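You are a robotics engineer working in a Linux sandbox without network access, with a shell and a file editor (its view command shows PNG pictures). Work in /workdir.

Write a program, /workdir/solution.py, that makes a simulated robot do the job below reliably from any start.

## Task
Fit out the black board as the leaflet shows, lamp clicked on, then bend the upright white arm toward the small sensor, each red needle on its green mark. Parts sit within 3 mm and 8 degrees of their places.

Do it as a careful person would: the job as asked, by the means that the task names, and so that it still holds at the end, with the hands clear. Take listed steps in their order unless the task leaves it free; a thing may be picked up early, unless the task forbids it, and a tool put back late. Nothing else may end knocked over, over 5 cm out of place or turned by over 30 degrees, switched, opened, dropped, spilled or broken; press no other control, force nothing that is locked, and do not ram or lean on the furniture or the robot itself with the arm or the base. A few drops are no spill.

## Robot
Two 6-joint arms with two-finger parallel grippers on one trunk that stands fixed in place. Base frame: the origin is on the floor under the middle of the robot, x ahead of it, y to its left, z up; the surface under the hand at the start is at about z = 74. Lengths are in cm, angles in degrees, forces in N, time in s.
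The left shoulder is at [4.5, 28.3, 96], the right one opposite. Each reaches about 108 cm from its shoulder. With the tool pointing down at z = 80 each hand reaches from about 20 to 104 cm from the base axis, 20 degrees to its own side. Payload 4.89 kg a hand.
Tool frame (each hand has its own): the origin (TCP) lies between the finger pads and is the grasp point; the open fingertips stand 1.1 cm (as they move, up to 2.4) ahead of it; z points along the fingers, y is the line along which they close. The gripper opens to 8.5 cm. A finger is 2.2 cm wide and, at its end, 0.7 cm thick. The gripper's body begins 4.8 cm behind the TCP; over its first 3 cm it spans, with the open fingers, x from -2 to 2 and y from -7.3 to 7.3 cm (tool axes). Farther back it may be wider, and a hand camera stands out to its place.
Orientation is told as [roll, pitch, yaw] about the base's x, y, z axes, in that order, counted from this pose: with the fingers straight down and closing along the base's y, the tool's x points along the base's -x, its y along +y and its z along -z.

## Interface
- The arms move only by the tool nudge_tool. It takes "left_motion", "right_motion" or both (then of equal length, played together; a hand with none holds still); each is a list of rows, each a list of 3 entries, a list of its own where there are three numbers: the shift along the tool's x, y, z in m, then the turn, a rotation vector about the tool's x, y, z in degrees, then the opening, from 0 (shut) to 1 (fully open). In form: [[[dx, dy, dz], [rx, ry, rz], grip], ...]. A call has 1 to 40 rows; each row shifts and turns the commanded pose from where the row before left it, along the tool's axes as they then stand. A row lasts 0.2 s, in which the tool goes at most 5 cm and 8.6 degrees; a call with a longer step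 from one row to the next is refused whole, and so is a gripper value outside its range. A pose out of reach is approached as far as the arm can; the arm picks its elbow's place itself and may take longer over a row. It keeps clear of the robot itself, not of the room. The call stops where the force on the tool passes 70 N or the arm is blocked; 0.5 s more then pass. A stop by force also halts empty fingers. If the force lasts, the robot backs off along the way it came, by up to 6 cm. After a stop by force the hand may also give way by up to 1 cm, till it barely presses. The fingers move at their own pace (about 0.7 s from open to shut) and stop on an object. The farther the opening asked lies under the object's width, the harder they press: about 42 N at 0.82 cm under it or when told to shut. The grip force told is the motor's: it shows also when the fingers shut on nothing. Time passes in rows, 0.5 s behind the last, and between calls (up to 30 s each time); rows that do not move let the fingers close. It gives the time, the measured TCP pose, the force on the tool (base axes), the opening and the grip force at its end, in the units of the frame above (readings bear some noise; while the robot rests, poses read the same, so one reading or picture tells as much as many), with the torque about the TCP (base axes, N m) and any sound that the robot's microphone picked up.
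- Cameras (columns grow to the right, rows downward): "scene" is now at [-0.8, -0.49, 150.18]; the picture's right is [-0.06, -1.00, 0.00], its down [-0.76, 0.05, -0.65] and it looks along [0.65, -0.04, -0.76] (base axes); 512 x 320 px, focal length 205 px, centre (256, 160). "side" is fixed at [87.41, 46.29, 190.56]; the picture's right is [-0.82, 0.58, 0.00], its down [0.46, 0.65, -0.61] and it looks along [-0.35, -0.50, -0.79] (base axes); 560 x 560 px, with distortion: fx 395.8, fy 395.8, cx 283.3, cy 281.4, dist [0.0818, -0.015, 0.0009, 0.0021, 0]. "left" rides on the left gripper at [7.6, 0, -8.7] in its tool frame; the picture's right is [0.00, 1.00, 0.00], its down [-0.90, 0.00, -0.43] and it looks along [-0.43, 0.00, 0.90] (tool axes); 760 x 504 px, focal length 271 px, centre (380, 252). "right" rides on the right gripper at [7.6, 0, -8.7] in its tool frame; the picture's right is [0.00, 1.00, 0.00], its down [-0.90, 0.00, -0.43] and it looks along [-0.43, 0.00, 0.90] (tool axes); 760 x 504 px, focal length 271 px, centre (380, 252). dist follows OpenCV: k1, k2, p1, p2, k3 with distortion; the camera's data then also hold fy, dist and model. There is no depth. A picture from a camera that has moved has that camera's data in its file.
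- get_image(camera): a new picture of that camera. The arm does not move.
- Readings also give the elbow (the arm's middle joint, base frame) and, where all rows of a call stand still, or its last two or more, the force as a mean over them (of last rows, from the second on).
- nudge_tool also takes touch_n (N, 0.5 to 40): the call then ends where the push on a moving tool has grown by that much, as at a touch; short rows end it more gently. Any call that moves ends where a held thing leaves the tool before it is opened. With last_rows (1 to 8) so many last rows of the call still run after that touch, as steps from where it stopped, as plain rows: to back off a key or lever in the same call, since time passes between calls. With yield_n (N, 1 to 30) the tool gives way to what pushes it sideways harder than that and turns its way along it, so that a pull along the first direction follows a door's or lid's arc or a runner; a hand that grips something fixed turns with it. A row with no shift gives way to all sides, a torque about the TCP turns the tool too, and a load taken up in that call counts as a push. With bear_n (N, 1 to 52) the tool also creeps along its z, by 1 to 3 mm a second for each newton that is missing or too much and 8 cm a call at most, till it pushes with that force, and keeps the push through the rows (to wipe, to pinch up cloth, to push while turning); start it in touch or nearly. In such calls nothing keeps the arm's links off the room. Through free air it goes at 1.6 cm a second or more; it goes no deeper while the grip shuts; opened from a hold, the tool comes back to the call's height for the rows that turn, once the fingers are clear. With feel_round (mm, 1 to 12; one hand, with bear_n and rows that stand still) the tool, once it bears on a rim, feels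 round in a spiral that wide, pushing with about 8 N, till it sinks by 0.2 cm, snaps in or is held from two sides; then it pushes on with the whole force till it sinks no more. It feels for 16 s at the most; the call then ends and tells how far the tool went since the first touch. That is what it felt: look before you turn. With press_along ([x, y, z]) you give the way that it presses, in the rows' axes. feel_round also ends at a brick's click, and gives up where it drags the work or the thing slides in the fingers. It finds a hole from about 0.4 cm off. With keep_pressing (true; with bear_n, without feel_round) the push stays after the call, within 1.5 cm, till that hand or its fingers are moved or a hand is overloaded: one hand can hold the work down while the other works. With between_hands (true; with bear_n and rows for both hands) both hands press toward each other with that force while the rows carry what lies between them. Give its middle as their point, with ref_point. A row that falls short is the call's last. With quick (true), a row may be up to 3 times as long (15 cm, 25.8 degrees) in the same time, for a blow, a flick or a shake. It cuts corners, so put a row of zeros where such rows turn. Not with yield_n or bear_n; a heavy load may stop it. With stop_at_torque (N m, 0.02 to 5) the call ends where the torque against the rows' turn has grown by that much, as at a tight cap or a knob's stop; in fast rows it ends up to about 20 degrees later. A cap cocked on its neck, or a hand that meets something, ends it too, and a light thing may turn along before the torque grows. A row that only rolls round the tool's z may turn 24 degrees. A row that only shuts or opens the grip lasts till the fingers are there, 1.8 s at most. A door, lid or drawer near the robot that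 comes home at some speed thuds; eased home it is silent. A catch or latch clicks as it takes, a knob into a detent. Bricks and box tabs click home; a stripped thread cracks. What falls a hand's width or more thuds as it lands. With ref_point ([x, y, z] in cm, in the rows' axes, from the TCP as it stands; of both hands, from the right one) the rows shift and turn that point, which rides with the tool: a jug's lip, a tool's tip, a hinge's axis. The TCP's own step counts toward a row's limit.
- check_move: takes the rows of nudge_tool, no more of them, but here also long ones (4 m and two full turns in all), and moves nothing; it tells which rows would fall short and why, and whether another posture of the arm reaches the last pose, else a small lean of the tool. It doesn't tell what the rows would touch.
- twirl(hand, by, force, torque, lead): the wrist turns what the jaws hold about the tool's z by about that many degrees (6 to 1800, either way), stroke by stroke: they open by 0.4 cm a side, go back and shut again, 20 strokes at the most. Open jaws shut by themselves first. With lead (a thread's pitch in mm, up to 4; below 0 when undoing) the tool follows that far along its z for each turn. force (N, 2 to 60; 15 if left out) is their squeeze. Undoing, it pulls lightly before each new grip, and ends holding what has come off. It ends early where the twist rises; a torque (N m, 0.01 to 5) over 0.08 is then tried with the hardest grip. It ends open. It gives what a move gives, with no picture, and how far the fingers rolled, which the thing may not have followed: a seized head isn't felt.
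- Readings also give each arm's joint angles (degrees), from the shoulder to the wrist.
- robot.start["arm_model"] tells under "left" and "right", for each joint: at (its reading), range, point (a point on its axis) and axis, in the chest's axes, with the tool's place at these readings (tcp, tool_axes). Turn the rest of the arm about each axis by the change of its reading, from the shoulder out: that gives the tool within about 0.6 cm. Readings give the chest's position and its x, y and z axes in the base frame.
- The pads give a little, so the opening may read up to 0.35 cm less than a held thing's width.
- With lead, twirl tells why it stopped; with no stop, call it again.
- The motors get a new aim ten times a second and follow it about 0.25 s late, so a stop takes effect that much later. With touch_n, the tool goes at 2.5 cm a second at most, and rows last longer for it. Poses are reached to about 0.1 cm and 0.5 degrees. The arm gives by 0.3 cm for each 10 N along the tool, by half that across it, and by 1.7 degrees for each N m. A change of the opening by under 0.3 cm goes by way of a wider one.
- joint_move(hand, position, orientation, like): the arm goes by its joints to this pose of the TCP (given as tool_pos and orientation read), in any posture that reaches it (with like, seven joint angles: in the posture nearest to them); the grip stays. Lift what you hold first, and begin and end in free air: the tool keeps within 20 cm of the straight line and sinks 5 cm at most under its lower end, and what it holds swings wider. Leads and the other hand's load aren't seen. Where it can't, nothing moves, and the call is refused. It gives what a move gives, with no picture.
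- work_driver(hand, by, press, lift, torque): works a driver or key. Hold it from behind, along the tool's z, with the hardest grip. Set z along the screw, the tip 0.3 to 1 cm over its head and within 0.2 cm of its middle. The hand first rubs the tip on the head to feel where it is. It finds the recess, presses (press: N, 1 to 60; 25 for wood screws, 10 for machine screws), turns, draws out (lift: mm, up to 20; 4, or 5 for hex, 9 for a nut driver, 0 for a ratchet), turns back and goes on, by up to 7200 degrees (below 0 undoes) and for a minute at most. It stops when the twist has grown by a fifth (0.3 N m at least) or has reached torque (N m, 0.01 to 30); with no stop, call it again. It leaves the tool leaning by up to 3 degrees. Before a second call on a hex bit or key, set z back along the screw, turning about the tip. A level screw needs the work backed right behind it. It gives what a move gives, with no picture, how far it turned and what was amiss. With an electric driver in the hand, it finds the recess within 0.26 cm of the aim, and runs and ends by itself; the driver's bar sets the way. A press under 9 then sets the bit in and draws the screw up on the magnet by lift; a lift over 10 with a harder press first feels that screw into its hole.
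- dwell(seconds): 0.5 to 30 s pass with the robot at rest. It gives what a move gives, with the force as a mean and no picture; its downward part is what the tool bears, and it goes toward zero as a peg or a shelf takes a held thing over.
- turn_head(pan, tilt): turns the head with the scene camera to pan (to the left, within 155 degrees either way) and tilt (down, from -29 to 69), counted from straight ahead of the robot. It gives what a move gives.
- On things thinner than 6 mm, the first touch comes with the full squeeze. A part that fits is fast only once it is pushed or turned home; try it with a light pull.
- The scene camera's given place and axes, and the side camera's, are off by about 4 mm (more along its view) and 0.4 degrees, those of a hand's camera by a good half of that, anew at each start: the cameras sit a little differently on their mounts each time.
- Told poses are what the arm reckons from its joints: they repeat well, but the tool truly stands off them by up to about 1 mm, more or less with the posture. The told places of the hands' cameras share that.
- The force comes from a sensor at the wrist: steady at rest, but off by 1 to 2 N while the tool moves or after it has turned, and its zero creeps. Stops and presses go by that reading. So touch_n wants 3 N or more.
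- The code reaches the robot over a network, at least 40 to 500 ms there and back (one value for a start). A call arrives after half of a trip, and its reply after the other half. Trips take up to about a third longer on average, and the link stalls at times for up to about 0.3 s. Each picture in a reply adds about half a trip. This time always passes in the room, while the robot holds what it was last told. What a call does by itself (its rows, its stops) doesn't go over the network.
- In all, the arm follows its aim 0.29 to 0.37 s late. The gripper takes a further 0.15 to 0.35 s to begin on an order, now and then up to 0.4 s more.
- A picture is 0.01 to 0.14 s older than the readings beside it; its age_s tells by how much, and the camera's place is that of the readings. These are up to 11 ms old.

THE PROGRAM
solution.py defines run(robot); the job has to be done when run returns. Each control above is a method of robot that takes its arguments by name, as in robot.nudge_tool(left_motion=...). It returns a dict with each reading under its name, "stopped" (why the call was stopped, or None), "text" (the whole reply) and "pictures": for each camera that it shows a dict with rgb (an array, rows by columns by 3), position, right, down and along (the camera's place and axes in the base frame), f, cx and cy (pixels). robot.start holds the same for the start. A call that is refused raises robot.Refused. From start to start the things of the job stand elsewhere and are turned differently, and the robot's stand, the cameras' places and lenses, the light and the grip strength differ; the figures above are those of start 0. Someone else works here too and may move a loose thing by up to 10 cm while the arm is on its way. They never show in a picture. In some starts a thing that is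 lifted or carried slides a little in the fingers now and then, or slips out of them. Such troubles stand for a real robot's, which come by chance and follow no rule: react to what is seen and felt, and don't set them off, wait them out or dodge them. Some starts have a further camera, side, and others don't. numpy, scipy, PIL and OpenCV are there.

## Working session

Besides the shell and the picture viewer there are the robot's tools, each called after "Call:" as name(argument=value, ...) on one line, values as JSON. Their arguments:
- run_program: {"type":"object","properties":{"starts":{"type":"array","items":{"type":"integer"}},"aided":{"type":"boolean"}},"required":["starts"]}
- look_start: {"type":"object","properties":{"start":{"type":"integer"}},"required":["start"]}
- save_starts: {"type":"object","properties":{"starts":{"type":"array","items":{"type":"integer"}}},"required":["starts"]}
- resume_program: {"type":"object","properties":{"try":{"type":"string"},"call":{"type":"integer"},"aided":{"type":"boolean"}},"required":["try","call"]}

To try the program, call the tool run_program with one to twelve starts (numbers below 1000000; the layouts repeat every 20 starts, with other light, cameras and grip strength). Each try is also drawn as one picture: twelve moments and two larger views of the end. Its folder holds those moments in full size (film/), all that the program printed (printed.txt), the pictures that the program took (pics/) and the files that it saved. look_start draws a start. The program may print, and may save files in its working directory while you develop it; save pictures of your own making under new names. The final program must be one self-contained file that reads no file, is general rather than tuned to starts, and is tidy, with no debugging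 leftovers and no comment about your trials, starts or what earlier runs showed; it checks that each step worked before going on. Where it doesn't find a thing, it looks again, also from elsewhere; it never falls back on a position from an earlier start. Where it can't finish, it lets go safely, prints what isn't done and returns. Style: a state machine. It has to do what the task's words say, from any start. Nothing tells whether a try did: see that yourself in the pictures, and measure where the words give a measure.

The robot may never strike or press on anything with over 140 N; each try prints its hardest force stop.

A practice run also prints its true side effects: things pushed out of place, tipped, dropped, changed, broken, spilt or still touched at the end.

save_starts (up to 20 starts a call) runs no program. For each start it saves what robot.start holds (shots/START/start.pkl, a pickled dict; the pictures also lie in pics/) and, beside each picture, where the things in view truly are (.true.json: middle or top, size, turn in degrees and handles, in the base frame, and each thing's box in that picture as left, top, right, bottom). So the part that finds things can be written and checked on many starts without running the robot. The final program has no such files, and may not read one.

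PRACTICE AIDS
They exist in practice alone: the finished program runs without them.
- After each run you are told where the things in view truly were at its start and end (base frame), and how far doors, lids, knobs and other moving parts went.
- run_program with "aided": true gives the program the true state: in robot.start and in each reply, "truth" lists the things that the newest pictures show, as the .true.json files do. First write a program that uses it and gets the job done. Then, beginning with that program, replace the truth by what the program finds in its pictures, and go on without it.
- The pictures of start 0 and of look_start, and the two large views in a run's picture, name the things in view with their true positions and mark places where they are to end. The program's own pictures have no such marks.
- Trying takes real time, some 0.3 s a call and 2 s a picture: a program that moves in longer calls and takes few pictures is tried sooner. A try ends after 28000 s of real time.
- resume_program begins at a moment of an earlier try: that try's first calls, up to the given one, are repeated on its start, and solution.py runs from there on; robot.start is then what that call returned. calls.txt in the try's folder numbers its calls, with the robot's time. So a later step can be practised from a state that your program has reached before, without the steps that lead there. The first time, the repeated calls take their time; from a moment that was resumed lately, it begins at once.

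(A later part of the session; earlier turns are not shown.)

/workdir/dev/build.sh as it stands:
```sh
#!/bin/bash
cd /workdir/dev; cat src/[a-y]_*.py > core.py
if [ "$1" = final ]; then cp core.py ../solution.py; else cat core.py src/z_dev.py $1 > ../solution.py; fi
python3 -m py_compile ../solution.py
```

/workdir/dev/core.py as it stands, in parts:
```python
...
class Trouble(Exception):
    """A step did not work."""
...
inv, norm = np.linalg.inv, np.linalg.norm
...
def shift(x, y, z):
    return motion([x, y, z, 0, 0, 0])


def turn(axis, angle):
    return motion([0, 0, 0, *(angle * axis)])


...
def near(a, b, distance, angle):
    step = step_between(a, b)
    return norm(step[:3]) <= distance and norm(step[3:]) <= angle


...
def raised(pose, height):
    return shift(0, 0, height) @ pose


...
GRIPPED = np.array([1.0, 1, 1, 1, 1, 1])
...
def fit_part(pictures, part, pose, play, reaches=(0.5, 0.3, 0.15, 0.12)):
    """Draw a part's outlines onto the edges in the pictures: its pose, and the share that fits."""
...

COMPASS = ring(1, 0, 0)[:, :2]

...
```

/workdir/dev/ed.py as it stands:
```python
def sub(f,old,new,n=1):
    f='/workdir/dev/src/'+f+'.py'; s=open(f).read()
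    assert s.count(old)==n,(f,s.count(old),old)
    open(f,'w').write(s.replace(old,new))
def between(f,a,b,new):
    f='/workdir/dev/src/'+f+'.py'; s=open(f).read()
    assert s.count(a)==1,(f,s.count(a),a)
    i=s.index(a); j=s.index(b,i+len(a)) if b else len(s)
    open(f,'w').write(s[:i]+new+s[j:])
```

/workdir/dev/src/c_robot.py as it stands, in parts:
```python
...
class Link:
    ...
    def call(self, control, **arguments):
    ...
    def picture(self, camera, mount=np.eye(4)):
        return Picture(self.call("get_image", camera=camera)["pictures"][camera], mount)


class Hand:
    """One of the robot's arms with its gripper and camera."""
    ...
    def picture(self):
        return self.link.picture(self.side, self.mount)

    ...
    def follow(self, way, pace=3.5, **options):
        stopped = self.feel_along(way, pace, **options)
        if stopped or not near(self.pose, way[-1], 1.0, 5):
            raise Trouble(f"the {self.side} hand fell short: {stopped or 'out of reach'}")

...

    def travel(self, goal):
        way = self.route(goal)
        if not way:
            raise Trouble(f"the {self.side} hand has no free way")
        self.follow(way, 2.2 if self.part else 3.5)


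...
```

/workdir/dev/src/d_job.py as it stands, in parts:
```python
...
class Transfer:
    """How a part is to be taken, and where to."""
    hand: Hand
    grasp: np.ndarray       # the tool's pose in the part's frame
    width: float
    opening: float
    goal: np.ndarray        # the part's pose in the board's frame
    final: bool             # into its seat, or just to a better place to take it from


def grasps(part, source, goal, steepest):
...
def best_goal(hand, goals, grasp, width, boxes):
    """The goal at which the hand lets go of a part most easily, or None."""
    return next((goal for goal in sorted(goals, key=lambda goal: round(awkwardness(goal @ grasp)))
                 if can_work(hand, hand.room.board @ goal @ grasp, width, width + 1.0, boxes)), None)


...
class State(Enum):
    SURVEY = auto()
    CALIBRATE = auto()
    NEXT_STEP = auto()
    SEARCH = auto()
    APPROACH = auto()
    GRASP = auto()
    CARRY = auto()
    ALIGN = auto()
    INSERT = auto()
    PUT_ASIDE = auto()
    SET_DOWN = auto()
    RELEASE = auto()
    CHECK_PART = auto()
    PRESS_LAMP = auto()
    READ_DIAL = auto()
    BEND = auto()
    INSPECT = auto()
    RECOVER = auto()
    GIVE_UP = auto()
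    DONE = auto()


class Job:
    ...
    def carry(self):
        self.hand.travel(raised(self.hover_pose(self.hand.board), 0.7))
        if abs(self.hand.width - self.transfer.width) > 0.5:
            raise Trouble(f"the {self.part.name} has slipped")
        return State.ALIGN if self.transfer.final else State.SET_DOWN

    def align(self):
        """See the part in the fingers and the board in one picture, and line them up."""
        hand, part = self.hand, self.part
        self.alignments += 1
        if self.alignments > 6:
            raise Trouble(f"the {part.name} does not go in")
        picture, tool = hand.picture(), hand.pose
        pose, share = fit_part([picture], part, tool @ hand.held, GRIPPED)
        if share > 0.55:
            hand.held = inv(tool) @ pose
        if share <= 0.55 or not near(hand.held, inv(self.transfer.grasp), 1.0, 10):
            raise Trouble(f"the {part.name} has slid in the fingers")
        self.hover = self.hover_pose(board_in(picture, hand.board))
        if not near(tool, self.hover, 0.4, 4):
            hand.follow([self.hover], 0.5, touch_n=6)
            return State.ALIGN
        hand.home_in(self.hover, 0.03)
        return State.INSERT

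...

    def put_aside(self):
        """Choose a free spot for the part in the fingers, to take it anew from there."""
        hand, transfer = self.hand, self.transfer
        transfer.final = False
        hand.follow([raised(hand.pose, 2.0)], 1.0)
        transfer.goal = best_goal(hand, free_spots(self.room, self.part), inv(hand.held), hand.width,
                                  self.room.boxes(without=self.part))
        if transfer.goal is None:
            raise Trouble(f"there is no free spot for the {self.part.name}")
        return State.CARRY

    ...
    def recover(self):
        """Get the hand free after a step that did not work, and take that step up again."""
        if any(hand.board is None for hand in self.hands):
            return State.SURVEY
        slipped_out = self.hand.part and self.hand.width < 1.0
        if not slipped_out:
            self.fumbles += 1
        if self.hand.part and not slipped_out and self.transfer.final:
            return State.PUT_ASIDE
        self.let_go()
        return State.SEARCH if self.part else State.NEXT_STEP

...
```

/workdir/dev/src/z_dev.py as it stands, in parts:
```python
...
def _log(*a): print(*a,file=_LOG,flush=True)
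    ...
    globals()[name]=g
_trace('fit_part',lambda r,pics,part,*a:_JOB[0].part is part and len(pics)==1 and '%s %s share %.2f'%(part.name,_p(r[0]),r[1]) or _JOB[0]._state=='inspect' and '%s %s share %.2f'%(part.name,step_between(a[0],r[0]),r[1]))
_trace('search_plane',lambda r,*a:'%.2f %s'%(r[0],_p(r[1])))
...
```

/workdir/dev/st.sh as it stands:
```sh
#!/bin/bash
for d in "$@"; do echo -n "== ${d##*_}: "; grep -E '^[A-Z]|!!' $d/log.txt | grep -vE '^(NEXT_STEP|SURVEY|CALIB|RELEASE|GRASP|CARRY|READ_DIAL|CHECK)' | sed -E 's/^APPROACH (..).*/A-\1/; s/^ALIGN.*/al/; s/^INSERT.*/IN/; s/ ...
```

Call:
run_program(starts=[28,33,35,36,37,38,39,40], aided=true)

```text
start 28: the program ran to its end; ended at 468 s after 232 calls; force stops 0; side effects: none; picture: runs/015_start28/film.png
truly, at the start (base frame, cm): battery pack middle [55.5, -34.4, 75.5], turned 169.0 degrees; sensor nest middle [63.9, 27.4, 75.2], turned 159.0 degrees; small target sensor middle [47.0, 23.7, 75.1], turned -91.0 degrees; warning lamp middle [41.6, -15.4, 76.1], turned 78.0 degrees; teaching arm wrist middle [64.0, -13.8, 108.7], turned to -0.0 degrees (shut -15.0, open 90.0); teaching arm elbow middle [64.0, -13.8, 100.2], turned to -0.0 degrees (shut -15.0, open 90.0); teaching arm shoulder middle [63.9, -13.8, 89.5], turned to 0.0 degrees (shut -15.0, open 60.0); teaching arm turret middle [63.8, -13.8, 82.2], turned to 0.0 degrees (shut -30.0, open 60.0); leaflet middle [81.4, 7.6, 87.3], turned -83.0 degrees
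truly, at the end (base frame, cm): battery pack middle [51.7, -10.8, 77.0], turned 90.0 degrees; sensor nest middle [52.1, 6.9, 76.7], turned 90.0 degrees; small target sensor middle [52.0, 6.8, 78.4], turned -90.0 degrees; warning lamp middle [66.0, 10.5, 78.6], turned 70.0 degrees; large setting master middle [43.1, 60.2, 75.8], turned -90.0 degrees; blue tray middle [68.3, 68.7, 75.4], turned -90.0 degrees; vacuum manifold middle [46.5, -85.3, 74.6], turned -90.0 degrees
truly, parts that move: teaching arm wrist turns from -15 (shut) to 90 (open) degrees: -0 at the start, -0 to 44.8 on the way, 44.8 at the end; teaching arm elbow turns from -15 (shut) to 90 (open) degrees: -0 at the start, -0 to 61.1 on the way, 61.1 at the end; teaching arm shoulder turns from -15 (shut) to 60 (open) degrees: 0 at the start, 0 to 46.7 on the way, 46.1 at the end; teaching arm turret turns from -30 (shut) to 60 (open) degrees: 0 at the start, -0.2 to 29.9 on the way, 29.4 at the end
CARRY: the right hand fell short: held thing left the tool
CARRY: the left hand fell short: held thing left the tool
CARRY: the left hand fell short: held thing left the tool
CARRY: the left hand fell short: held thing left the tool
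The board is fitted out and each needle is on its mark.

start 33: the program ran to its end; ended at 612 s after 306 calls; force stops 0; side effects: none; picture: runs/015_start33/film.png
truly, at the start (base frame, cm): battery pack middle [81.4, -1.2, 75.5], turned -5.0 degrees; sensor nest middle [45.7, 26.8, 75.2], turned -164.0 degrees; small target sensor middle [69.3, 43.9, 75.1], turned 29.0 degrees; warning lamp middle [48.6, -6.6, 76.1], turned -21.0 degrees; teaching arm elbow middle [69.0, 1.2, 100.2], turned to -0.0 degrees (shut -15.0, open 90.0); teaching arm wrist middle [69.0, 1.2, 108.7], turned to -0.0 degrees (shut -15.0, open 90.0); teaching arm shoulder middle [68.9, 1.2, 89.5], turned to 0.0 degrees (shut -15.0, open 60.0); teaching arm turret middle [68.9, 1.2, 82.2], turned to 0.0 degrees (shut -30.0, open 60.0); large setting master middle [48.1, 75.2, 75.8], turned -90.0 degrees
truly, at the end (base frame, cm): battery pack middle [56.7, 4.2, 77.0], turned -90.0 degrees; sensor nest middle [57.1, 21.8, 76.7], turned -90.0 degrees; small target sensor middle [57.1, 21.8, 78.4], turned 90.0 degrees; warning lamp middle [71.0, 25.5, 78.6], turned -32.0 degrees; vacuum manifold middle [51.5, -70.3, 74.6], turned -90.0 degrees; large setting master middle [48.1, 75.2, 75.8], turned -90.0 degrees; wrist adapter middle [51.5, -79.8, 77.5], turned -90.0 degrees; teaching arm wrist middle [59.5, 17.9, 87.4], turned to 44.8 degrees (shut -15.0, open 90.0)
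truly, parts that move: teaching arm elbow turns from -15 (shut) to 90 (open) degrees: -0 at the start, -0 to 60.3 on the way, 60.2 at the end; teaching arm wrist turns from -15 (shut) to 90 (open) degrees: -0 at the start, -0 to 44.8 on the way, 44.8 at the end; teaching arm shoulder turns from -15 (shut) to 60 (open) degrees: 0 at the start, -0.1 to 45.9 on the way, 45.7 at the end; teaching arm turret turns from -30 (shut) to 60 (open) degrees: 0 at the start, -0.1 to 29.7 on the way, 29.6 at the end
CARRY: the right hand has no free way
CARRY: the right hand fell short: held thing left the tool
CARRY: the left hand fell short: held thing left the tool
GRASP: the sensor has moved
CARRY: the left hand fell short: held thing left the tool
CARRY: the left hand fell short: held thing left the tool
The board is fitted out and each needle is on its mark.

start 35: the program ran to its end; ended at 652 s after 313 calls; force stops 0; side effects: none; picture: runs/015_start35/film.png
truly, at the start (base frame, cm): battery pack middle [66.8, -37.7, 75.5], turned -123.0 degrees; sensor nest middle [55.8, 11.7, 75.2], turned 146.0 degrees; small target sensor middle [69.7, 18.5, 75.1], turned 105.0 degrees; warning lamp middle [60.5, -6.1, 76.1], turned 110.0 degrees; teaching arm wrist middle [79.0, -13.8, 108.7], turned to -0.0 degrees (shut -15.0, open 90.0); teaching arm elbow middle [79.0, -13.8, 100.2], turned to -0.0 degrees (shut -15.0, open 90.0); teaching arm shoulder middle [78.9, -13.8, 89.5], turned to 0.0 degrees (shut -15.0, open 60.0); teaching arm turret middle [78.8, -13.8, 82.2], turned to 0.0 degrees (shut -30.0, open 60.0)
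truly, at the end (base frame, cm): battery pack middle [66.7, -10.7, 77.0], turned -90.0 degrees; sensor nest middle [67.1, 6.8, 76.7], turned 90.0 degrees; small target sensor middle [67.1, 6.8, 78.4], turned -90.0 degrees; warning lamp middle [81.0, 10.5, 78.6], turned -38.0 degrees; large setting master middle [58.1, 60.2, 75.8], turned -90.0 degrees; vacuum manifold middle [61.5, -85.3, 74.6], turned -90.0 degrees
truly, parts that move: teaching arm wrist turns from -15 (shut) to 90 (open) degrees: -0 at the start, -0 to 45.1 on the way, 45.1 at the end; teaching arm elbow turns from -15 (shut) to 90 (open) degrees: -0 at the start, -0 to 59.2 on the way, 59.2 at the end; teaching arm shoulder turns from -15 (shut) to 60 (open) degrees: 0 at the start, 0 to 47 on the way, 46.5 at the end; teaching arm turret turns from -30 (shut) to 60 (open) degrees: 0 at the start, 0 to 31 on the way, 30.4 at the end
CARRY: the right hand fell short: held thing left the tool
CARRY: the left hand fell short: held thing left the tool
CARRY: the left hand fell short: held thing left the tool
CARRY: the left hand fell short: held thing left the tool
The board is fitted out and each needle is on its mark.

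start 36: the program ran to its end; ended at 477 s after 252 calls; force stops 0; side effects: none; picture: runs/015_start36/film.png
truly, at the start (base frame, cm): battery pack middle [66.9, -17.5, 75.5], turned -88.0 degrees; sensor nest middle [55.6, 44.5, 75.2], turned -158.0 degrees; small target sensor middle [41.9, 27.4, 75.1], turned 116.0 degrees; warning lamp middle [44.4, -17.7, 76.1], turned -102.0 degrees; teaching arm wrist middle [64.0, 1.2, 108.7], turned to -0.0 degrees (shut -15.0, open 90.0); teaching arm elbow middle [64.0, 1.2, 100.2], turned to -0.0 degrees (shut -15.0, open 90.0); teaching arm shoulder middle [63.9, 1.2, 89.5], turned to 0.0 degrees (shut -15.0, open 60.0); teaching arm turret middle [63.9, 1.2, 82.2], turned to 0.0 degrees (shut -30.0, open 60.0); leaflet middle [83.2, 22.2, 87.3], turned -95.0 degrees; large setting master middle [43.1, 75.2, 75.8], turned -90.0 degrees
truly, at the end (base frame, cm): battery pack middle [51.7, 4.2, 77.0], turned 90.0 degrees; sensor nest middle [52.1, 21.8, 76.7], turned 90.0 degrees; small target sensor middle [52.0, 21.9, 78.4], turned -90.0 degrees; warning lamp middle [66.0, 25.5, 78.6], turned -72.0 degrees; vacuum manifold middle [46.5, -70.3, 74.6], turned -90.0 degrees; wrist adapter middle [46.5, -79.8, 77.5], turned -90.0 degrees; blue tray middle [68.3, 83.7, 75.4], turned -90.0 degrees; teaching arm wrist middle [54.5, 18.0, 87.4], turned to 44.8 degrees (shut -15.0, open 90.0)
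truly, parts that move: teaching arm wrist turns from -15 (shut) to 90 (open) degrees: -0 at the start, -0 to 44.8 on the way, 44.8 at the end; teaching arm elbow turns from -15 (shut) to 90 (open) degrees: -0 at the start, -0 to 59.6 on the way, 59.6 at the end; teaching arm shoulder turns from -15 (shut) to 60 (open) degrees: 0 at the start, 0 to 46.6 on the way, 46.1 at the end; teaching arm turret turns from -30 (shut) to 60 (open) degrees: 0 at the start, -0.1 to 30.1 on the way, 29.7 at the end
CARRY: the right hand fell short: held thing left the tool
CARRY: the left hand fell short: held thing left the tool
CARRY: the left hand fell short: held thing left the tool
CARRY: the left hand fell short: held thing left the tool
The board is fitted out and each needle is on its mark.

start 37: the program ran to its end; ended at 483 s after 260 calls; force stops 0; side effects: none; picture: runs/015_start37/film.png
truly, at the start (base frame, cm): battery pack middle [43.4, -18.5, 75.5], turned -133.0 degrees; sensor nest middle [53.2, 43.1, 75.2], turned 110.0 degrees; small target sensor middle [68.5, 39.8, 75.1], turned -125.0 degrees; warning lamp middle [61.9, -16.4, 76.1], turned -120.0 degrees; teaching arm wrist middle [64.0, -3.8, 108.7], turned to -0.0 degrees (shut -15.0, open 90.0); teaching arm elbow middle [64.0, -3.8, 100.2], turned to -0.0 degrees (shut -15.0, open 90.0); teaching arm shoulder middle [63.9, -3.8, 89.5], turned to 0.0 degrees (shut -15.0, open 60.0); teaching arm turret middle [63.9, -3.8, 82.2], turned to 0.0 degrees (shut -30.0, open 60.0); leaflet middle [86.0, 31.3, 87.3], turned -98.0 degrees
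truly, at the end (base frame, cm): battery pack middle [51.7, -0.8, 77.0], turned 90.0 degrees; sensor nest middle [52.1, 16.9, 76.7], turned -90.0 degrees; small target sensor middle [52.1, 16.9, 78.4], turned -90.0 degrees; warning lamp middle [66.0, 20.5, 78.6], turned 102.0 degrees; large setting master middle [43.1, 70.2, 75.8], turned -90.0 degrees; vacuum manifold middle [46.5, -75.3, 74.6], turned -90.0 degrees; wrist adapter middle [46.5, -84.8, 77.5], turned -90.0 degrees; blue tray middle [68.3, 78.7, 75.4], turned -90.0 degrees
truly, parts that move: teaching arm wrist turns from -15 (shut) to 90 (open) degrees: -0 at the start, -0 to 45.1 on the way, 45.1 at the end; teaching arm elbow turns from -15 (shut) to 90 (open) degrees: -0 at the start, -0 to 60.8 on the way, 60.8 at the end; teaching arm shoulder turns from -15 (shut) to 60 (open) degrees: 0 at the start, -0.3 to 45.8 on the way, 45.2 at the end; teaching arm turret turns from -30 (shut) to 60 (open) degrees: 0 at the start, -0.2 to 30 on the way, 29.4 at the end
CARRY: the right hand fell short: held thing left the tool
CARRY: the left hand fell short: held thing left the tool
CARRY: the left hand fell short: stopped in row 11 (left hand): the held thing left the tool; the commanded pose is now the measured one
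CARRY: the left hand fell short: held thing left the tool
CARRY: the right hand fell short: held thing left the tool
The board is fitted out and each needle is on its mark.

start 38: the program ran to its end; ended at 600 s after 290 calls; force stops 0; side effects: none; picture: runs/015_start38/film.png
truly, at the start (base frame, cm): battery pack middle [57.1, 1.7, 75.5], turned -51.0 degrees; sensor nest middle [58.2, 16.4, 75.2], turned -33.0 degrees; small target sensor middle [78.6, 21.4, 75.1], turned -1.0 degrees; warning lamp middle [61.3, -27.5, 76.1], turned 123.0 degrees; teaching arm wrist middle [79.0, -13.8, 108.7], turned to -0.0 degrees (shut -15.0, open 90.0); teaching arm elbow middle [79.0, -13.8, 100.2], turned to -0.0 degrees (shut -15.0, open 90.0); teaching arm shoulder middle [78.9, -13.8, 89.5], turned to 0.0 degrees (shut -15.0, open 60.0); teaching arm turret middle [78.8, -13.8, 82.2], turned to 0.0 degrees (shut -30.0, open 60.0); large setting master middle [58.1, 60.2, 75.8], turned -90.0 degrees
truly, at the end (base frame, cm): battery pack middle [66.7, -10.8, 77.0], turned -90.0 degrees; sensor nest middle [67.1, 6.8, 76.7], turned -90.0 degrees; small target sensor middle [67.0, 6.9, 78.4], turned 90.0 degrees; warning lamp middle [81.0, 10.5, 78.6], turned 113.0 degrees; large setting master middle [58.1, 60.2, 75.8], turned -90.0 degrees; vacuum manifold middle [61.5, -85.3, 74.6], turned -90.0 degrees
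truly, parts that move: teaching arm wrist turns from -15 (shut) to 90 (open) degrees: -0 at the start, -0 to 45.8 on the way, 45.7 at the end; teaching arm elbow turns from -15 (shut) to 90 (open) degrees: -0 at the start, -0 to 59.3 on the way, 59.3 at the end; teaching arm shoulder turns from -15 (shut) to 60 (open) degrees: 0 at the start, -0.1 to 46.7 on the way, 46.7 at the end; teaching arm turret turns from -30 (shut) to 60 (open) degrees: 0 at the start, 0 to 29.9 on the way, 29.7 at the end
CARRY: the left hand fell short: held thing left the tool
CARRY: the left hand fell short: held thing left the tool
CARRY: the left hand fell short: held thing left the tool
CARRY: the left hand fell short: held thing left the tool
The board is fitted out and each needle is on its mark.

start 39: the program ran to its end; ended at 682 s after 302 calls; force stops 0; side effects: none; picture: runs/015_start39/film.png
truly, at the start (base frame, cm): battery pack middle [44.5, -27.6, 75.5], turned 155.0 degrees; sensor nest middle [43.3, 10.5, 75.2], turned 48.0 degrees; small target sensor middle [44.2, -3.5, 75.1], turned -151.0 degrees; warning lamp middle [69.4, -26.3, 76.1], turned 104.0 degrees; teaching arm wrist middle [64.0, -13.7, 108.7], turned to -0.0 degrees (shut -15.0, open 90.0); teaching arm elbow middle [64.0, -13.7, 100.2], turned to -0.0 degrees (shut -15.0, open 90.0); teaching arm shoulder middle [63.9, -13.7, 89.5], turned to 0.0 degrees (shut -15.0, open 60.0); teaching arm turret middle [63.9, -13.7, 82.2], turned to 0.0 degrees (shut -30.0, open 60.0); leaflet middle [81.4, 31.3, 87.3], turned -72.0 degrees
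truly, at the end (base frame, cm): battery pack middle [51.7, -10.7, 77.0], turned -90.0 degrees; sensor nest middle [52.1, 6.8, 76.7], turned 90.0 degrees; small target sensor middle [52.0, 6.8, 78.4], turned 90.0 degrees; warning lamp middle [66.0, 10.5, 78.6], turned 91.0 degrees; large setting master middle [43.1, 60.2, 75.8], turned -90.0 degrees; blue tray middle [68.3, 68.8, 75.4], turned -90.0 degrees; vacuum manifold middle [46.5, -85.3, 74.6], turned -90.0 degrees
truly, parts that move: teaching arm wrist turns from -15 (shut) to 90 (open) degrees: -0 at the start, -0 to 45.9 on the way, 45.9 at the end; teaching arm elbow turns from -15 (shut) to 90 (open) degrees: -0 at the start, -0 to 59 on the way, 59 at the end; teaching arm shoulder turns from -15 (shut) to 60 (open) degrees: 0 at the start, 0 to 46.9 on the way, 46.4 at the end; teaching arm turret turns from -30 (shut) to 60 (open) degrees: 0 at the start, -0.2 to 30.1 on the way, 29.4 at the end
CARRY: the right hand fell short: held thing left the tool
CARRY: the left hand fell short: held thing left the tool
GRASP: the left hand fell short: stopped in row 12 (left hand): the force on the tool changed by as much as was asked; the commanded pose now lies on the row's line, as far along as the tool got
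CARRY: the right hand fell short: held thing left the tool
CARRY: the right hand fell short: held thing left the tool
The board is fitted out and each needle is on its mark.

start 40: the program ran to its end; ended at 665 s after 309 calls; force stops 0; side effects: none; picture: runs/015_start40/film.png
truly, at the start (base frame, cm): battery pack middle [56.4, -38.9, 75.5], turned 43.0 degrees; sensor nest middle [73.0, 13.1, 75.2], turned 112.0 degrees; small target sensor middle [68.9, 25.9, 75.1], turned 94.0 degrees; warning lamp middle [75.8, -30.5, 76.1], turned 166.0 degrees; teaching arm wrist middle [64.0, -13.8, 108.7], turned to -0.0 degrees (shut -15.0, open 90.0); teaching arm elbow middle [64.0, -13.8, 100.2], turned to -0.0 degrees (shut -15.0, open 90.0); teaching arm shoulder middle [63.9, -13.8, 89.5], turned to 0.0 degrees (shut -15.0, open 60.0); leaflet middle [90.5, 16.0, 87.3], turned -83.0 degrees; teaching arm turret middle [63.8, -13.8, 82.2], turned to 0.0 degrees (shut -30.0, open 60.0)
truly, at the end (base frame, cm): battery pack middle [51.7, -10.8, 77.0], turned 90.0 degrees; sensor nest middle [52.1, 6.9, 76.7], turned 90.0 degrees; small target sensor middle [52.1, 6.9, 78.4], turned -90.0 degrees; warning lamp middle [66.0, 10.5, 78.6], turned 161.0 degrees; large setting master middle [43.1, 60.2, 75.8], turned -90.0 degrees; blue tray middle [68.3, 68.7, 75.4], turned -90.0 degrees; vacuum manifold middle [46.5, -85.3, 74.6], turned -90.0 degrees
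truly, parts that move: teaching arm wrist turns from -15 (shut) to 90 (open) degrees: -0 at the start, -0 to 45.2 on the way, 45.2 at the end; teaching arm elbow turns from -15 (shut) to 90 (open) degrees: -0 at the start, -0 to 60.2 on the way, 60.2 at the end; teaching arm shoulder turns from -15 (shut) to 60 (open) degrees: 0 at the start, 0 to 46.5 on the way, 45.9 at the end; teaching arm turret turns from -30 (shut) to 60 (open) degrees: 0 at the start, -0.1 to 29.5 on the way, 29 at the end
GRASP: the battery has moved
CARRY: the right hand fell short: held thing left the tool
CARRY: the left hand fell short: held thing left the tool
CARRY: the left hand fell short: out of reach
CARRY: the right hand fell short: stopped in row 1 (right hand): the held thing left the tool; the commanded pose is now the measured one
CARRY: the left hand fell short: held thing left the tool
CARRY: the right hand fell short: held thing left the tool
The board is fitted out and each needle is on its mark.
```

```bash
cd /workdir/dev; sed -i 's#| cut -c1-90 | tr#| sed -E "s/RECOVER.*//; s/stopped in row [0-9]* \\((left|right) hand\\): //; s/; the commanded pose.*//; s/the held thing left the tool/DROP/" | cut -c1-60 | tr#' st.sh; cd ../runs; ../dev/st.sh 015_* | tr -s ' '; echo; grep -B12 -A14 'has no free way' 015_start33/log.txt | cut -c1-150; echo; grep -B10 'changed by as much as was' 015_start39/log.txt | cut -c1-150; echo;  grep -B12 -A8 'out of reach' 015_start40/log.txt | cut -c1-150
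```

```text
== start28: A-ba INJ SEARCH-ba A-ba al al IN A-ne INJ SEARCH-ne A-ne al al IN A-se INJ SEARCH-se A-se al al IN A-la INJ SEARCH-la A-la al al IN Bt Bs Be Bw INSPECT 
== start33: SEARCH-ba A-ba !! the right hand has no free way SEARCH-ba A-ba INJ SEARCH-ba A-ba SETDOWN A-ba al al IN A-ne INJ SEARCH-ne A-ne al al IN A-se !! the sensor has moved SEARCH-se A-se INJ SEARCH-se A-se al al IN A-la INJ SEARCH-la A-la al al IN Bt Bs Be Bw INSPECT 
== start35: A-ba INJ SEARCH-ba A-ba SEARCH-ba A-ba al al IN A-ne INJ SEARCH-ne A-ne SETDOWN A-ne al al IN A-se INJ SEARCH-se A-se SETDOWN A-se al al IN A-la INJ SEARCH-la A-la SETDOWN A-la al al IN Bt Bs Be Bw INSPECT 
== start36: A-ba INJ SEARCH-ba A-ba al al IN A-ne INJ SEARCH-ne A-ne al al IN A-se INJ SEARCH-se A-se al al IN A-la INJ SEARCH-la A-la SETDOWN A-la al al IN Bt Bs Be Bw INSPECT 
== start37: A-ba INJ SEARCH-ba A-ba al al IN A-ne INJ SEARCH-ne A-ne !! DROP SEARCH-ne A-ne al al IN A-se INJ SEARCH-se A-se al al IN A-la INJ SEARCH-la A-la SETDOWN A-la al al IN Bt Bs Be Bw INSPECT 
== start38: A-ba INJ SEARCH-ba A-ba SETDOWN SEARCH-ba A-ba SETDOWN A-ba al al IN A-ne INJ SEARCH-ne A-ne al al IN A-se A-se INJ SEARCH-se A-se al al IN A-la INJ SEARCH-la A-la al al IN Bt Bs Be Bw INSPECT 
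== start39: A-ba INJ SEARCH-ba A-ba al al IN A-ne INJ SEARCH-ne A-ne !! the force on the tool changed by as much as was asked SEARCH-ne A-ne al al IN A-se INJ SEARCH-se A-se SETDOWN A-se SEARCH-se A-se SETDOWN A-se al al IN A-la INJ SEARCH-la A-la SETDOWN A-la al al IN Bt Bs Be Bw INSPECT 
== start40: A-ba !! the battery has moved SEARCH-ba A-ba INJ SEARCH-ba A-ba al al IN A-ne INJ SEARCH-ne A-ne !! out of reach SEARCH-ne A-ne SETDOWN A-ne !! DROP SEARCH-ne A-ne al al IN A-se INJ SEARCH-se A-se al al IN A-la INJ SEARCH-la A-la SETDOWN A-la al al IN Bt Bs Be Bw INSPECT 

  #36 r 1  [50.04, -58.02, 103.86] [0.1, 0.1, 0.0] F [-0.7, -0.2, 0.4] w 5.45  
  #37 r 21  [83.52, -1.81, 82.28] [0.1, 9.2, -7.7] F [-0.5, -0.7, 0.0] w 5.45  
  #38 PIC 16 right [('pack', [81.4, -1.2, 75.5], -5.0, 0)]
      fit_part battery [81.34 -1.32 75.53] yaw 175.0 lean 0.0 share 0.94
GRASP battery
  #39 r 13 {'touch_n': 6} [82.47, -1.38, 77.49] [-0.3, 9.1, -4.9] F [0.0, 0.6, 0.8] w 5.4  
  #40 r 2  [82.37, -1.49, 77.4] [0.3, 8.7, -4.8] F [0.2, 0.1, 0.6] w 5.45  
  #41 PIC 17 right [('pack', [81.4, -1.2, 75.5], -5.0, 0)]
      fit_part battery [81.32 -1.3  75.53] yaw 175.0 lean 0.0 share 1.00
  #42 r 1  [82.38, -1.49, 77.42] [0.3, 8.7, -4.9] F [0.7, -0.1, 0.7] w 3.0  
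  #43 r 4  [82.46, -1.45, 79.55] [0.3, 8.7, -4.9] F [0.3, 0.3, -1.3] w 3.0  
CARRY battery
!! TROUBLE the right hand has no free way
RECOVER battery
  #44 r 39 {'touch_n': 4} [82.46, -1.47, 77.42] [0.3, 8.7, -4.9] F [-0.3, 0.2, 1.3] w 3.0 row 8 (right hand): the force on the tool changed by as much
  #45 r 1  [82.46, -1.47, 77.42] [0.3, 8.7, -4.9] F [-0.6, 0.4, 1.0] w 4.52  
  #46 r 11 {'touch_n': 10} [83.18, -1.52, 82.32] [0.3, 8.7, -4.9] F [-0.3, -0.4, 0.0] w 4.52  
SEARCH battery
  #47 r 13  [81.23, -1.56, 86.56] [0.1, -27.3, 44.6] F [-0.8, 0.2, -1.5] w 4.52  
  #48 PIC 18 right [('pack', [81.4, -1.3, 75.5], -5.0, 0)]
      find_fallen 1 None
  #49 r 7  [81.38, -2.51, 84.59] [0.0, -17.4, 90.1] F [-0.1, 1.3, -0.9] w 4.52  
  #50 PIC 19 right [('pack', [81.4, -1.3, 75.5], -5.0, 0)]
  #51 r 7  [81.71, -1.58, 86.54] [0.0, -27.4, 135.1] F [0.3, 1.0, -1.8] w 4.52  
  #52 PIC 20 right [('pack', [81.4, -1.3, 75.5], -5.0, 0)]
      find_fallen 3 [81.41 -1.37 75.54] yaw 175.0 lean 0.7
NEXT_STEP battery

      find_fallen 3 [43.74 10.41 75.32] yaw 53.0 lean 0.7
NEXT_STEP nest
APPROACH nest
      transfer left grasp [-0.8   0.    1.56] yaw 0.0 lean 0.0 w 3.8 open 6.2 goal [-6.4  10.1   1.25] yaw 90.0 lean 0.0 final True
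  #82 l 1  [46.81, 8.72, 86.47] [-0.1, -27.4, 45.1] F [4.2, 0.2, -1.5] w 6.24  
  #83 l 5  [43.22, 9.82, 81.93] [0.1, 0.2, 53.2] F [1.3, 0.2, 1.5] w 6.24  
  #84 PIC 26 left [('nest', [43.7, 10.4, 75.2], 53.0, 0)]
      fit_part nest [43.74 10.42 75.36] yaw 53.1 lean 0.0 share 1.00
GRASP nest
  #85 l 12 {'touch_n': 6} [43.36, 9.74, 77.29] [0.0, 0.1, 53.2] F [-1.1, 1.0, 0.8] w 6.24 row 12 (left hand): the force on the tool changed by as much
!! TROUBLE the left hand fell short: stopped in row 12 (left hand): the force on the tool changed by as much as was asked; the commanded pose now lies

  #94 l 1  [57.02, 8.2, 86.55] [0.0, -27.4, 45.1] F [1.6, 0.1, 0.1] w 6.27  
  #95 l 18  [56.54, 10.65, 83.36] [0.2, 0.1, -86.6] F [-0.6, -1.1, -0.9] w 6.27  
  #96 PIC 31 left [('nest', [56.6, 10.6, 76.7], 94.0, 0)]
      fit_part nest [56.58 10.64 76.8 ] yaw -86.5 lean 0.0 share 1.00
GRASP nest
  #97 l 13 {'touch_n': 6} [56.6, 10.65, 78.39] [-0.2, 0.1, -86.5] F [-0.3, -0.5, -0.4] w 6.27  
  #98 PIC 32 left [('nest', [56.6, 10.6, 76.7], 94.0, 0)]
      fit_part nest [56.61 10.66 76.8 ] yaw -86.6 lean 0.0 share 1.00
  #99 l 1  [56.6, 10.65, 78.41] [-0.2, -0.1, -86.5] F [-0.3, -0.8, -0.1] w 3.8  
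  #100 l 4  [56.57, 10.68, 80.55] [-0.2, -0.1, -86.5] F [-0.4, 0.0, -1.2] w 3.8  
CARRY nest
  #101 l 28  [52.59, 6.79, 82.86] [-1.6, 0.7, 89.6] F [9.6, 7.5, 44.2] w 0.0  
!! TROUBLE the left hand fell short: out of reach
RECOVER nest
  #102 l 1  [52.58, 6.83, 83.0] [-1.6, 0.7, 89.7] F [2.8, 4.0, 4.8] w 1.49  
  #103 l 12 {'touch_n': 10} [52.59, 6.82, 82.96] [-1.3, 0.8, 89.7] F [0.2, 1.2, 2.5] w 1.52 row 2 (left hand): the force on the tool changed by as muc
SEARCH nest
  #104 l 22  [54.41, 8.96, 86.59] [0.4, -27.6, -45.1] F [-1.3, -2.3, -2.5] w 1.49  
  #105 PIC 33 left [('nest', [52.9, 7.3, 77.5], -172.0, 30)]
  #106 l 7  [53.43, 8.76, 84.72] [-0.1, -17.3, 0.1] F [-0.6, -1.0, -1.4] w 1.49  
  #107 PIC 34 left [('nest', [52.9, 7.3, 77.5], -172.0, 30)]
```

```bash
cd /workdir/dev; python3 - <<'E'
from ed import *
sub('c_robot','''        self.follow(way, 2.2 if self.part else 3.5)
''','''        if not self.part:
            self.follow(way)
            return
        width = self.width
        for first in range(0, len(way), 3):
            self.follow(way[first:first + 3], 2.2, touch_n=12)
            if abs(self.width - width) > 0.5:
                raise Trouble(f"the {self.part.name} has slipped")
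''')
sub('c_robot','''    def travel(self, goal):
''','''    def travel(self, goal):
        """Go to a pose by a free way; with a part, gently and stretch by stretch."""
''')
sub('d_job','''        if abs(self.hand.width - self.transfer.width) > 0.5:
            raise Trouble(f"the {self.part.name} has slipped")
''','')
sub('b_vision','''COMPASS = ''','''def find_held(picture, part, tool, held):
    """A gripped part's pose in the tool's frame, though it slid or swung between the pads, or None."""
    pose, share = fit_part([picture], part, tool @ held, GRIPPED)
    if share < 0.8:
        pads = shift(0, 0, 1.5)
        guesses = [tool @ pads @ turn(Y, swing) @ shift(0, 0, slide) @ inv(pads) @ held
                   for swing in range(-60, 61, 15) for slide in (0, 0.7, 1.4, 2.1)]
        fits = [fit_part([picture], part, guess, SWUNG) for guess in guesses]
        pose, share = max([(pose, share), *((pose, share - 0.15) for pose, share in fits)],
                          key=lambda item: item[1])
    return inv(tool) @ pose if share > 0.55 else None


COMPASS = ''')
E
grep -n 'GRIPPED\|LOOSE' src/*.py; cd ../runs; grep -h -A2 '^ALIGN' 01[0145]_*/log.txt | grep fit_part | awk '{print $2,$NF}' | sort -k1,1 -k2,2n | awk '{a[$1]=a[$1]" "$2; n[$1]++} END{for(k in a) print k,n[k],substr(a[k],1,90)}'
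```

```text
src/b_vision.py:181:GRIPPED = np.array([1.0, 1, 1, 1, 1, 1])
src/b_vision.py:182:LOOSE = np.array([2, 2, 2, 30, 30, 30])
src/b_vision.py:213:    pose, share = fit_part([picture], part, tool @ held, GRIPPED)
src/b_vision.py:332:            fits = sorted((fit_part(views, part, guess, LOOSE, (0.8, 0.6, 0.3, 0.12)) for guess in guesses),
src/d_job.py:354:        pose, share = fit_part([picture], part, tool @ hand.held, GRIPPED)
battery 51  0.89 0.91 0.93 0.93 0.93 0.93 0.94 0.94 0.94 0.94 0.94 0.94 0.94 0.94 0.94 0.94 0.95 0.95
sensor 52  1.00 1.00 1.00 1.00 1.00 1.00 1.00 1.00 1.00 1.00 1.00 1.00 1.00 1.00 1.00 1.00 1.00 1.00
nest 52  1.00 1.00 1.00 1.00 1.00 1.00 1.00 1.00 1.00 1.00 1.00 1.00 1.00 1.00 1.00 1.00 1.00 1.00
lamp 53  0.78 0.81 0.85 0.86 0.89 0.89 0.89 0.89 0.89 0.91 0.91 0.91 0.91 0.93 0.93 0.93 0.93 0.94
```

```bash
cd /workdir/dev; python3 - <<'E'
from ed import *
sub('b_vision','LOOSE = np.array([2,','SWUNG = np.array([1.0, 1, 1, 8, 8, 1])\nLOOSE = np.array([2,')
sub('d_job','''better place to take it from
''','''better place to take it from
    snags: int = 0
''')
sub('d_job','    PUT_ASIDE = auto()','    CHECK_HOLD = auto()')
between('d_job','''        pose, share = fit_part([picture], part, tool @ hand.held, GRIPPED)''','''            raise Trouble(f"the {part.name} has slid''','''        if not self.held_well(picture):
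''')
sub('d_job','''    def align(self):''','''    def held_well(self, picture):
        """Note how the part lies in the fingers; tells whether that is about as it was taken."""
        held = find_held(picture, self.part, self.hand.pose, self.hand.held)
        if held is None:
            return False
        self.hand.held = held
        return near(held, inv(self.transfer.grasp), 1.0, 10)

    def align(self):''')
between('d_job','''    def put_aside(self):''','''        transfer.goal = best_goal(''','''    def check_hold(self):
        """After a snag, lift the part: go on, or choose a free spot to take it anew from."""
        hand, transfer = self.hand, self.transfer
        hand.follow([raised(hand.pose, 2.0)], 1.0)
        if self.held_well(hand.picture()) and transfer.snags < 2:
            return State.CARRY
        transfer.final = False
''')
sub('d_job','''        if self.hand.part and not slipped_out and self.transfer.final:
            return State.PUT_ASIDE
''','''        if self.hand.part and not slipped_out and self.transfer.snags < 2:
            self.transfer.snags += 1
            return State.CHECK_HOLD
''')
E
cat > x_inject2.py <<'E'

# ---- dev: loosen the grip for a moment during a carry
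_play=Hand.play; _DROPPED=set(); _RNG=[]
def _pl(self,steps,**o):
    j=_JOB[0]
    if not _RNG: _RNG.append(np.random.default_rng(int(abs(np.asarray(j.link.robot.start['pictures']['scene']['rgb'],float).sum()))%100000))
    g=_RNG[0]
    if j._state=='carry' and self.part and self.part not in _DROPPED and len(steps)>4 and g.random()<0.5:
        _DROPPED.add(self.part); k=int(g.integers(0,len(steps)-3))
        _log('!! INJECT loosen at',k,len(steps))
        steps=list(steps); steps[k:k+1]=[steps[k]/3]*3
        rows=[[(s[:3]/100).tolist(),s[3:].tolist(),0.0 if i!=k else min(1,(self.width+0.5)/8.5)] for i,s in enumerate(steps)]
        return self.link.call('nudge_tool',**{self.side+'_motion':rows},**o)['stopped']
    return _play(self,steps,**o)
Hand.play=_pl
E
sed -i "s/^_trace('fit_part',lambda r,pics,part,\*a:_JOB\[0\].part is part and len(pics)==1 and/_trace('fit_part',lambda r,pics,part,*a:_JOB[0].part is part and len(pics)==1 and a[1] is not SWUNG and/" src/z_dev.py
echo "_trace('find_held',lambda r,p,part,tool,held:'None' if r is None else '%s'%step_between(inv(_JOB[0].transfer.grasp),r))" >> src/z_dev.py
./build.sh x_inject2.py
```

```text
(no output)
```

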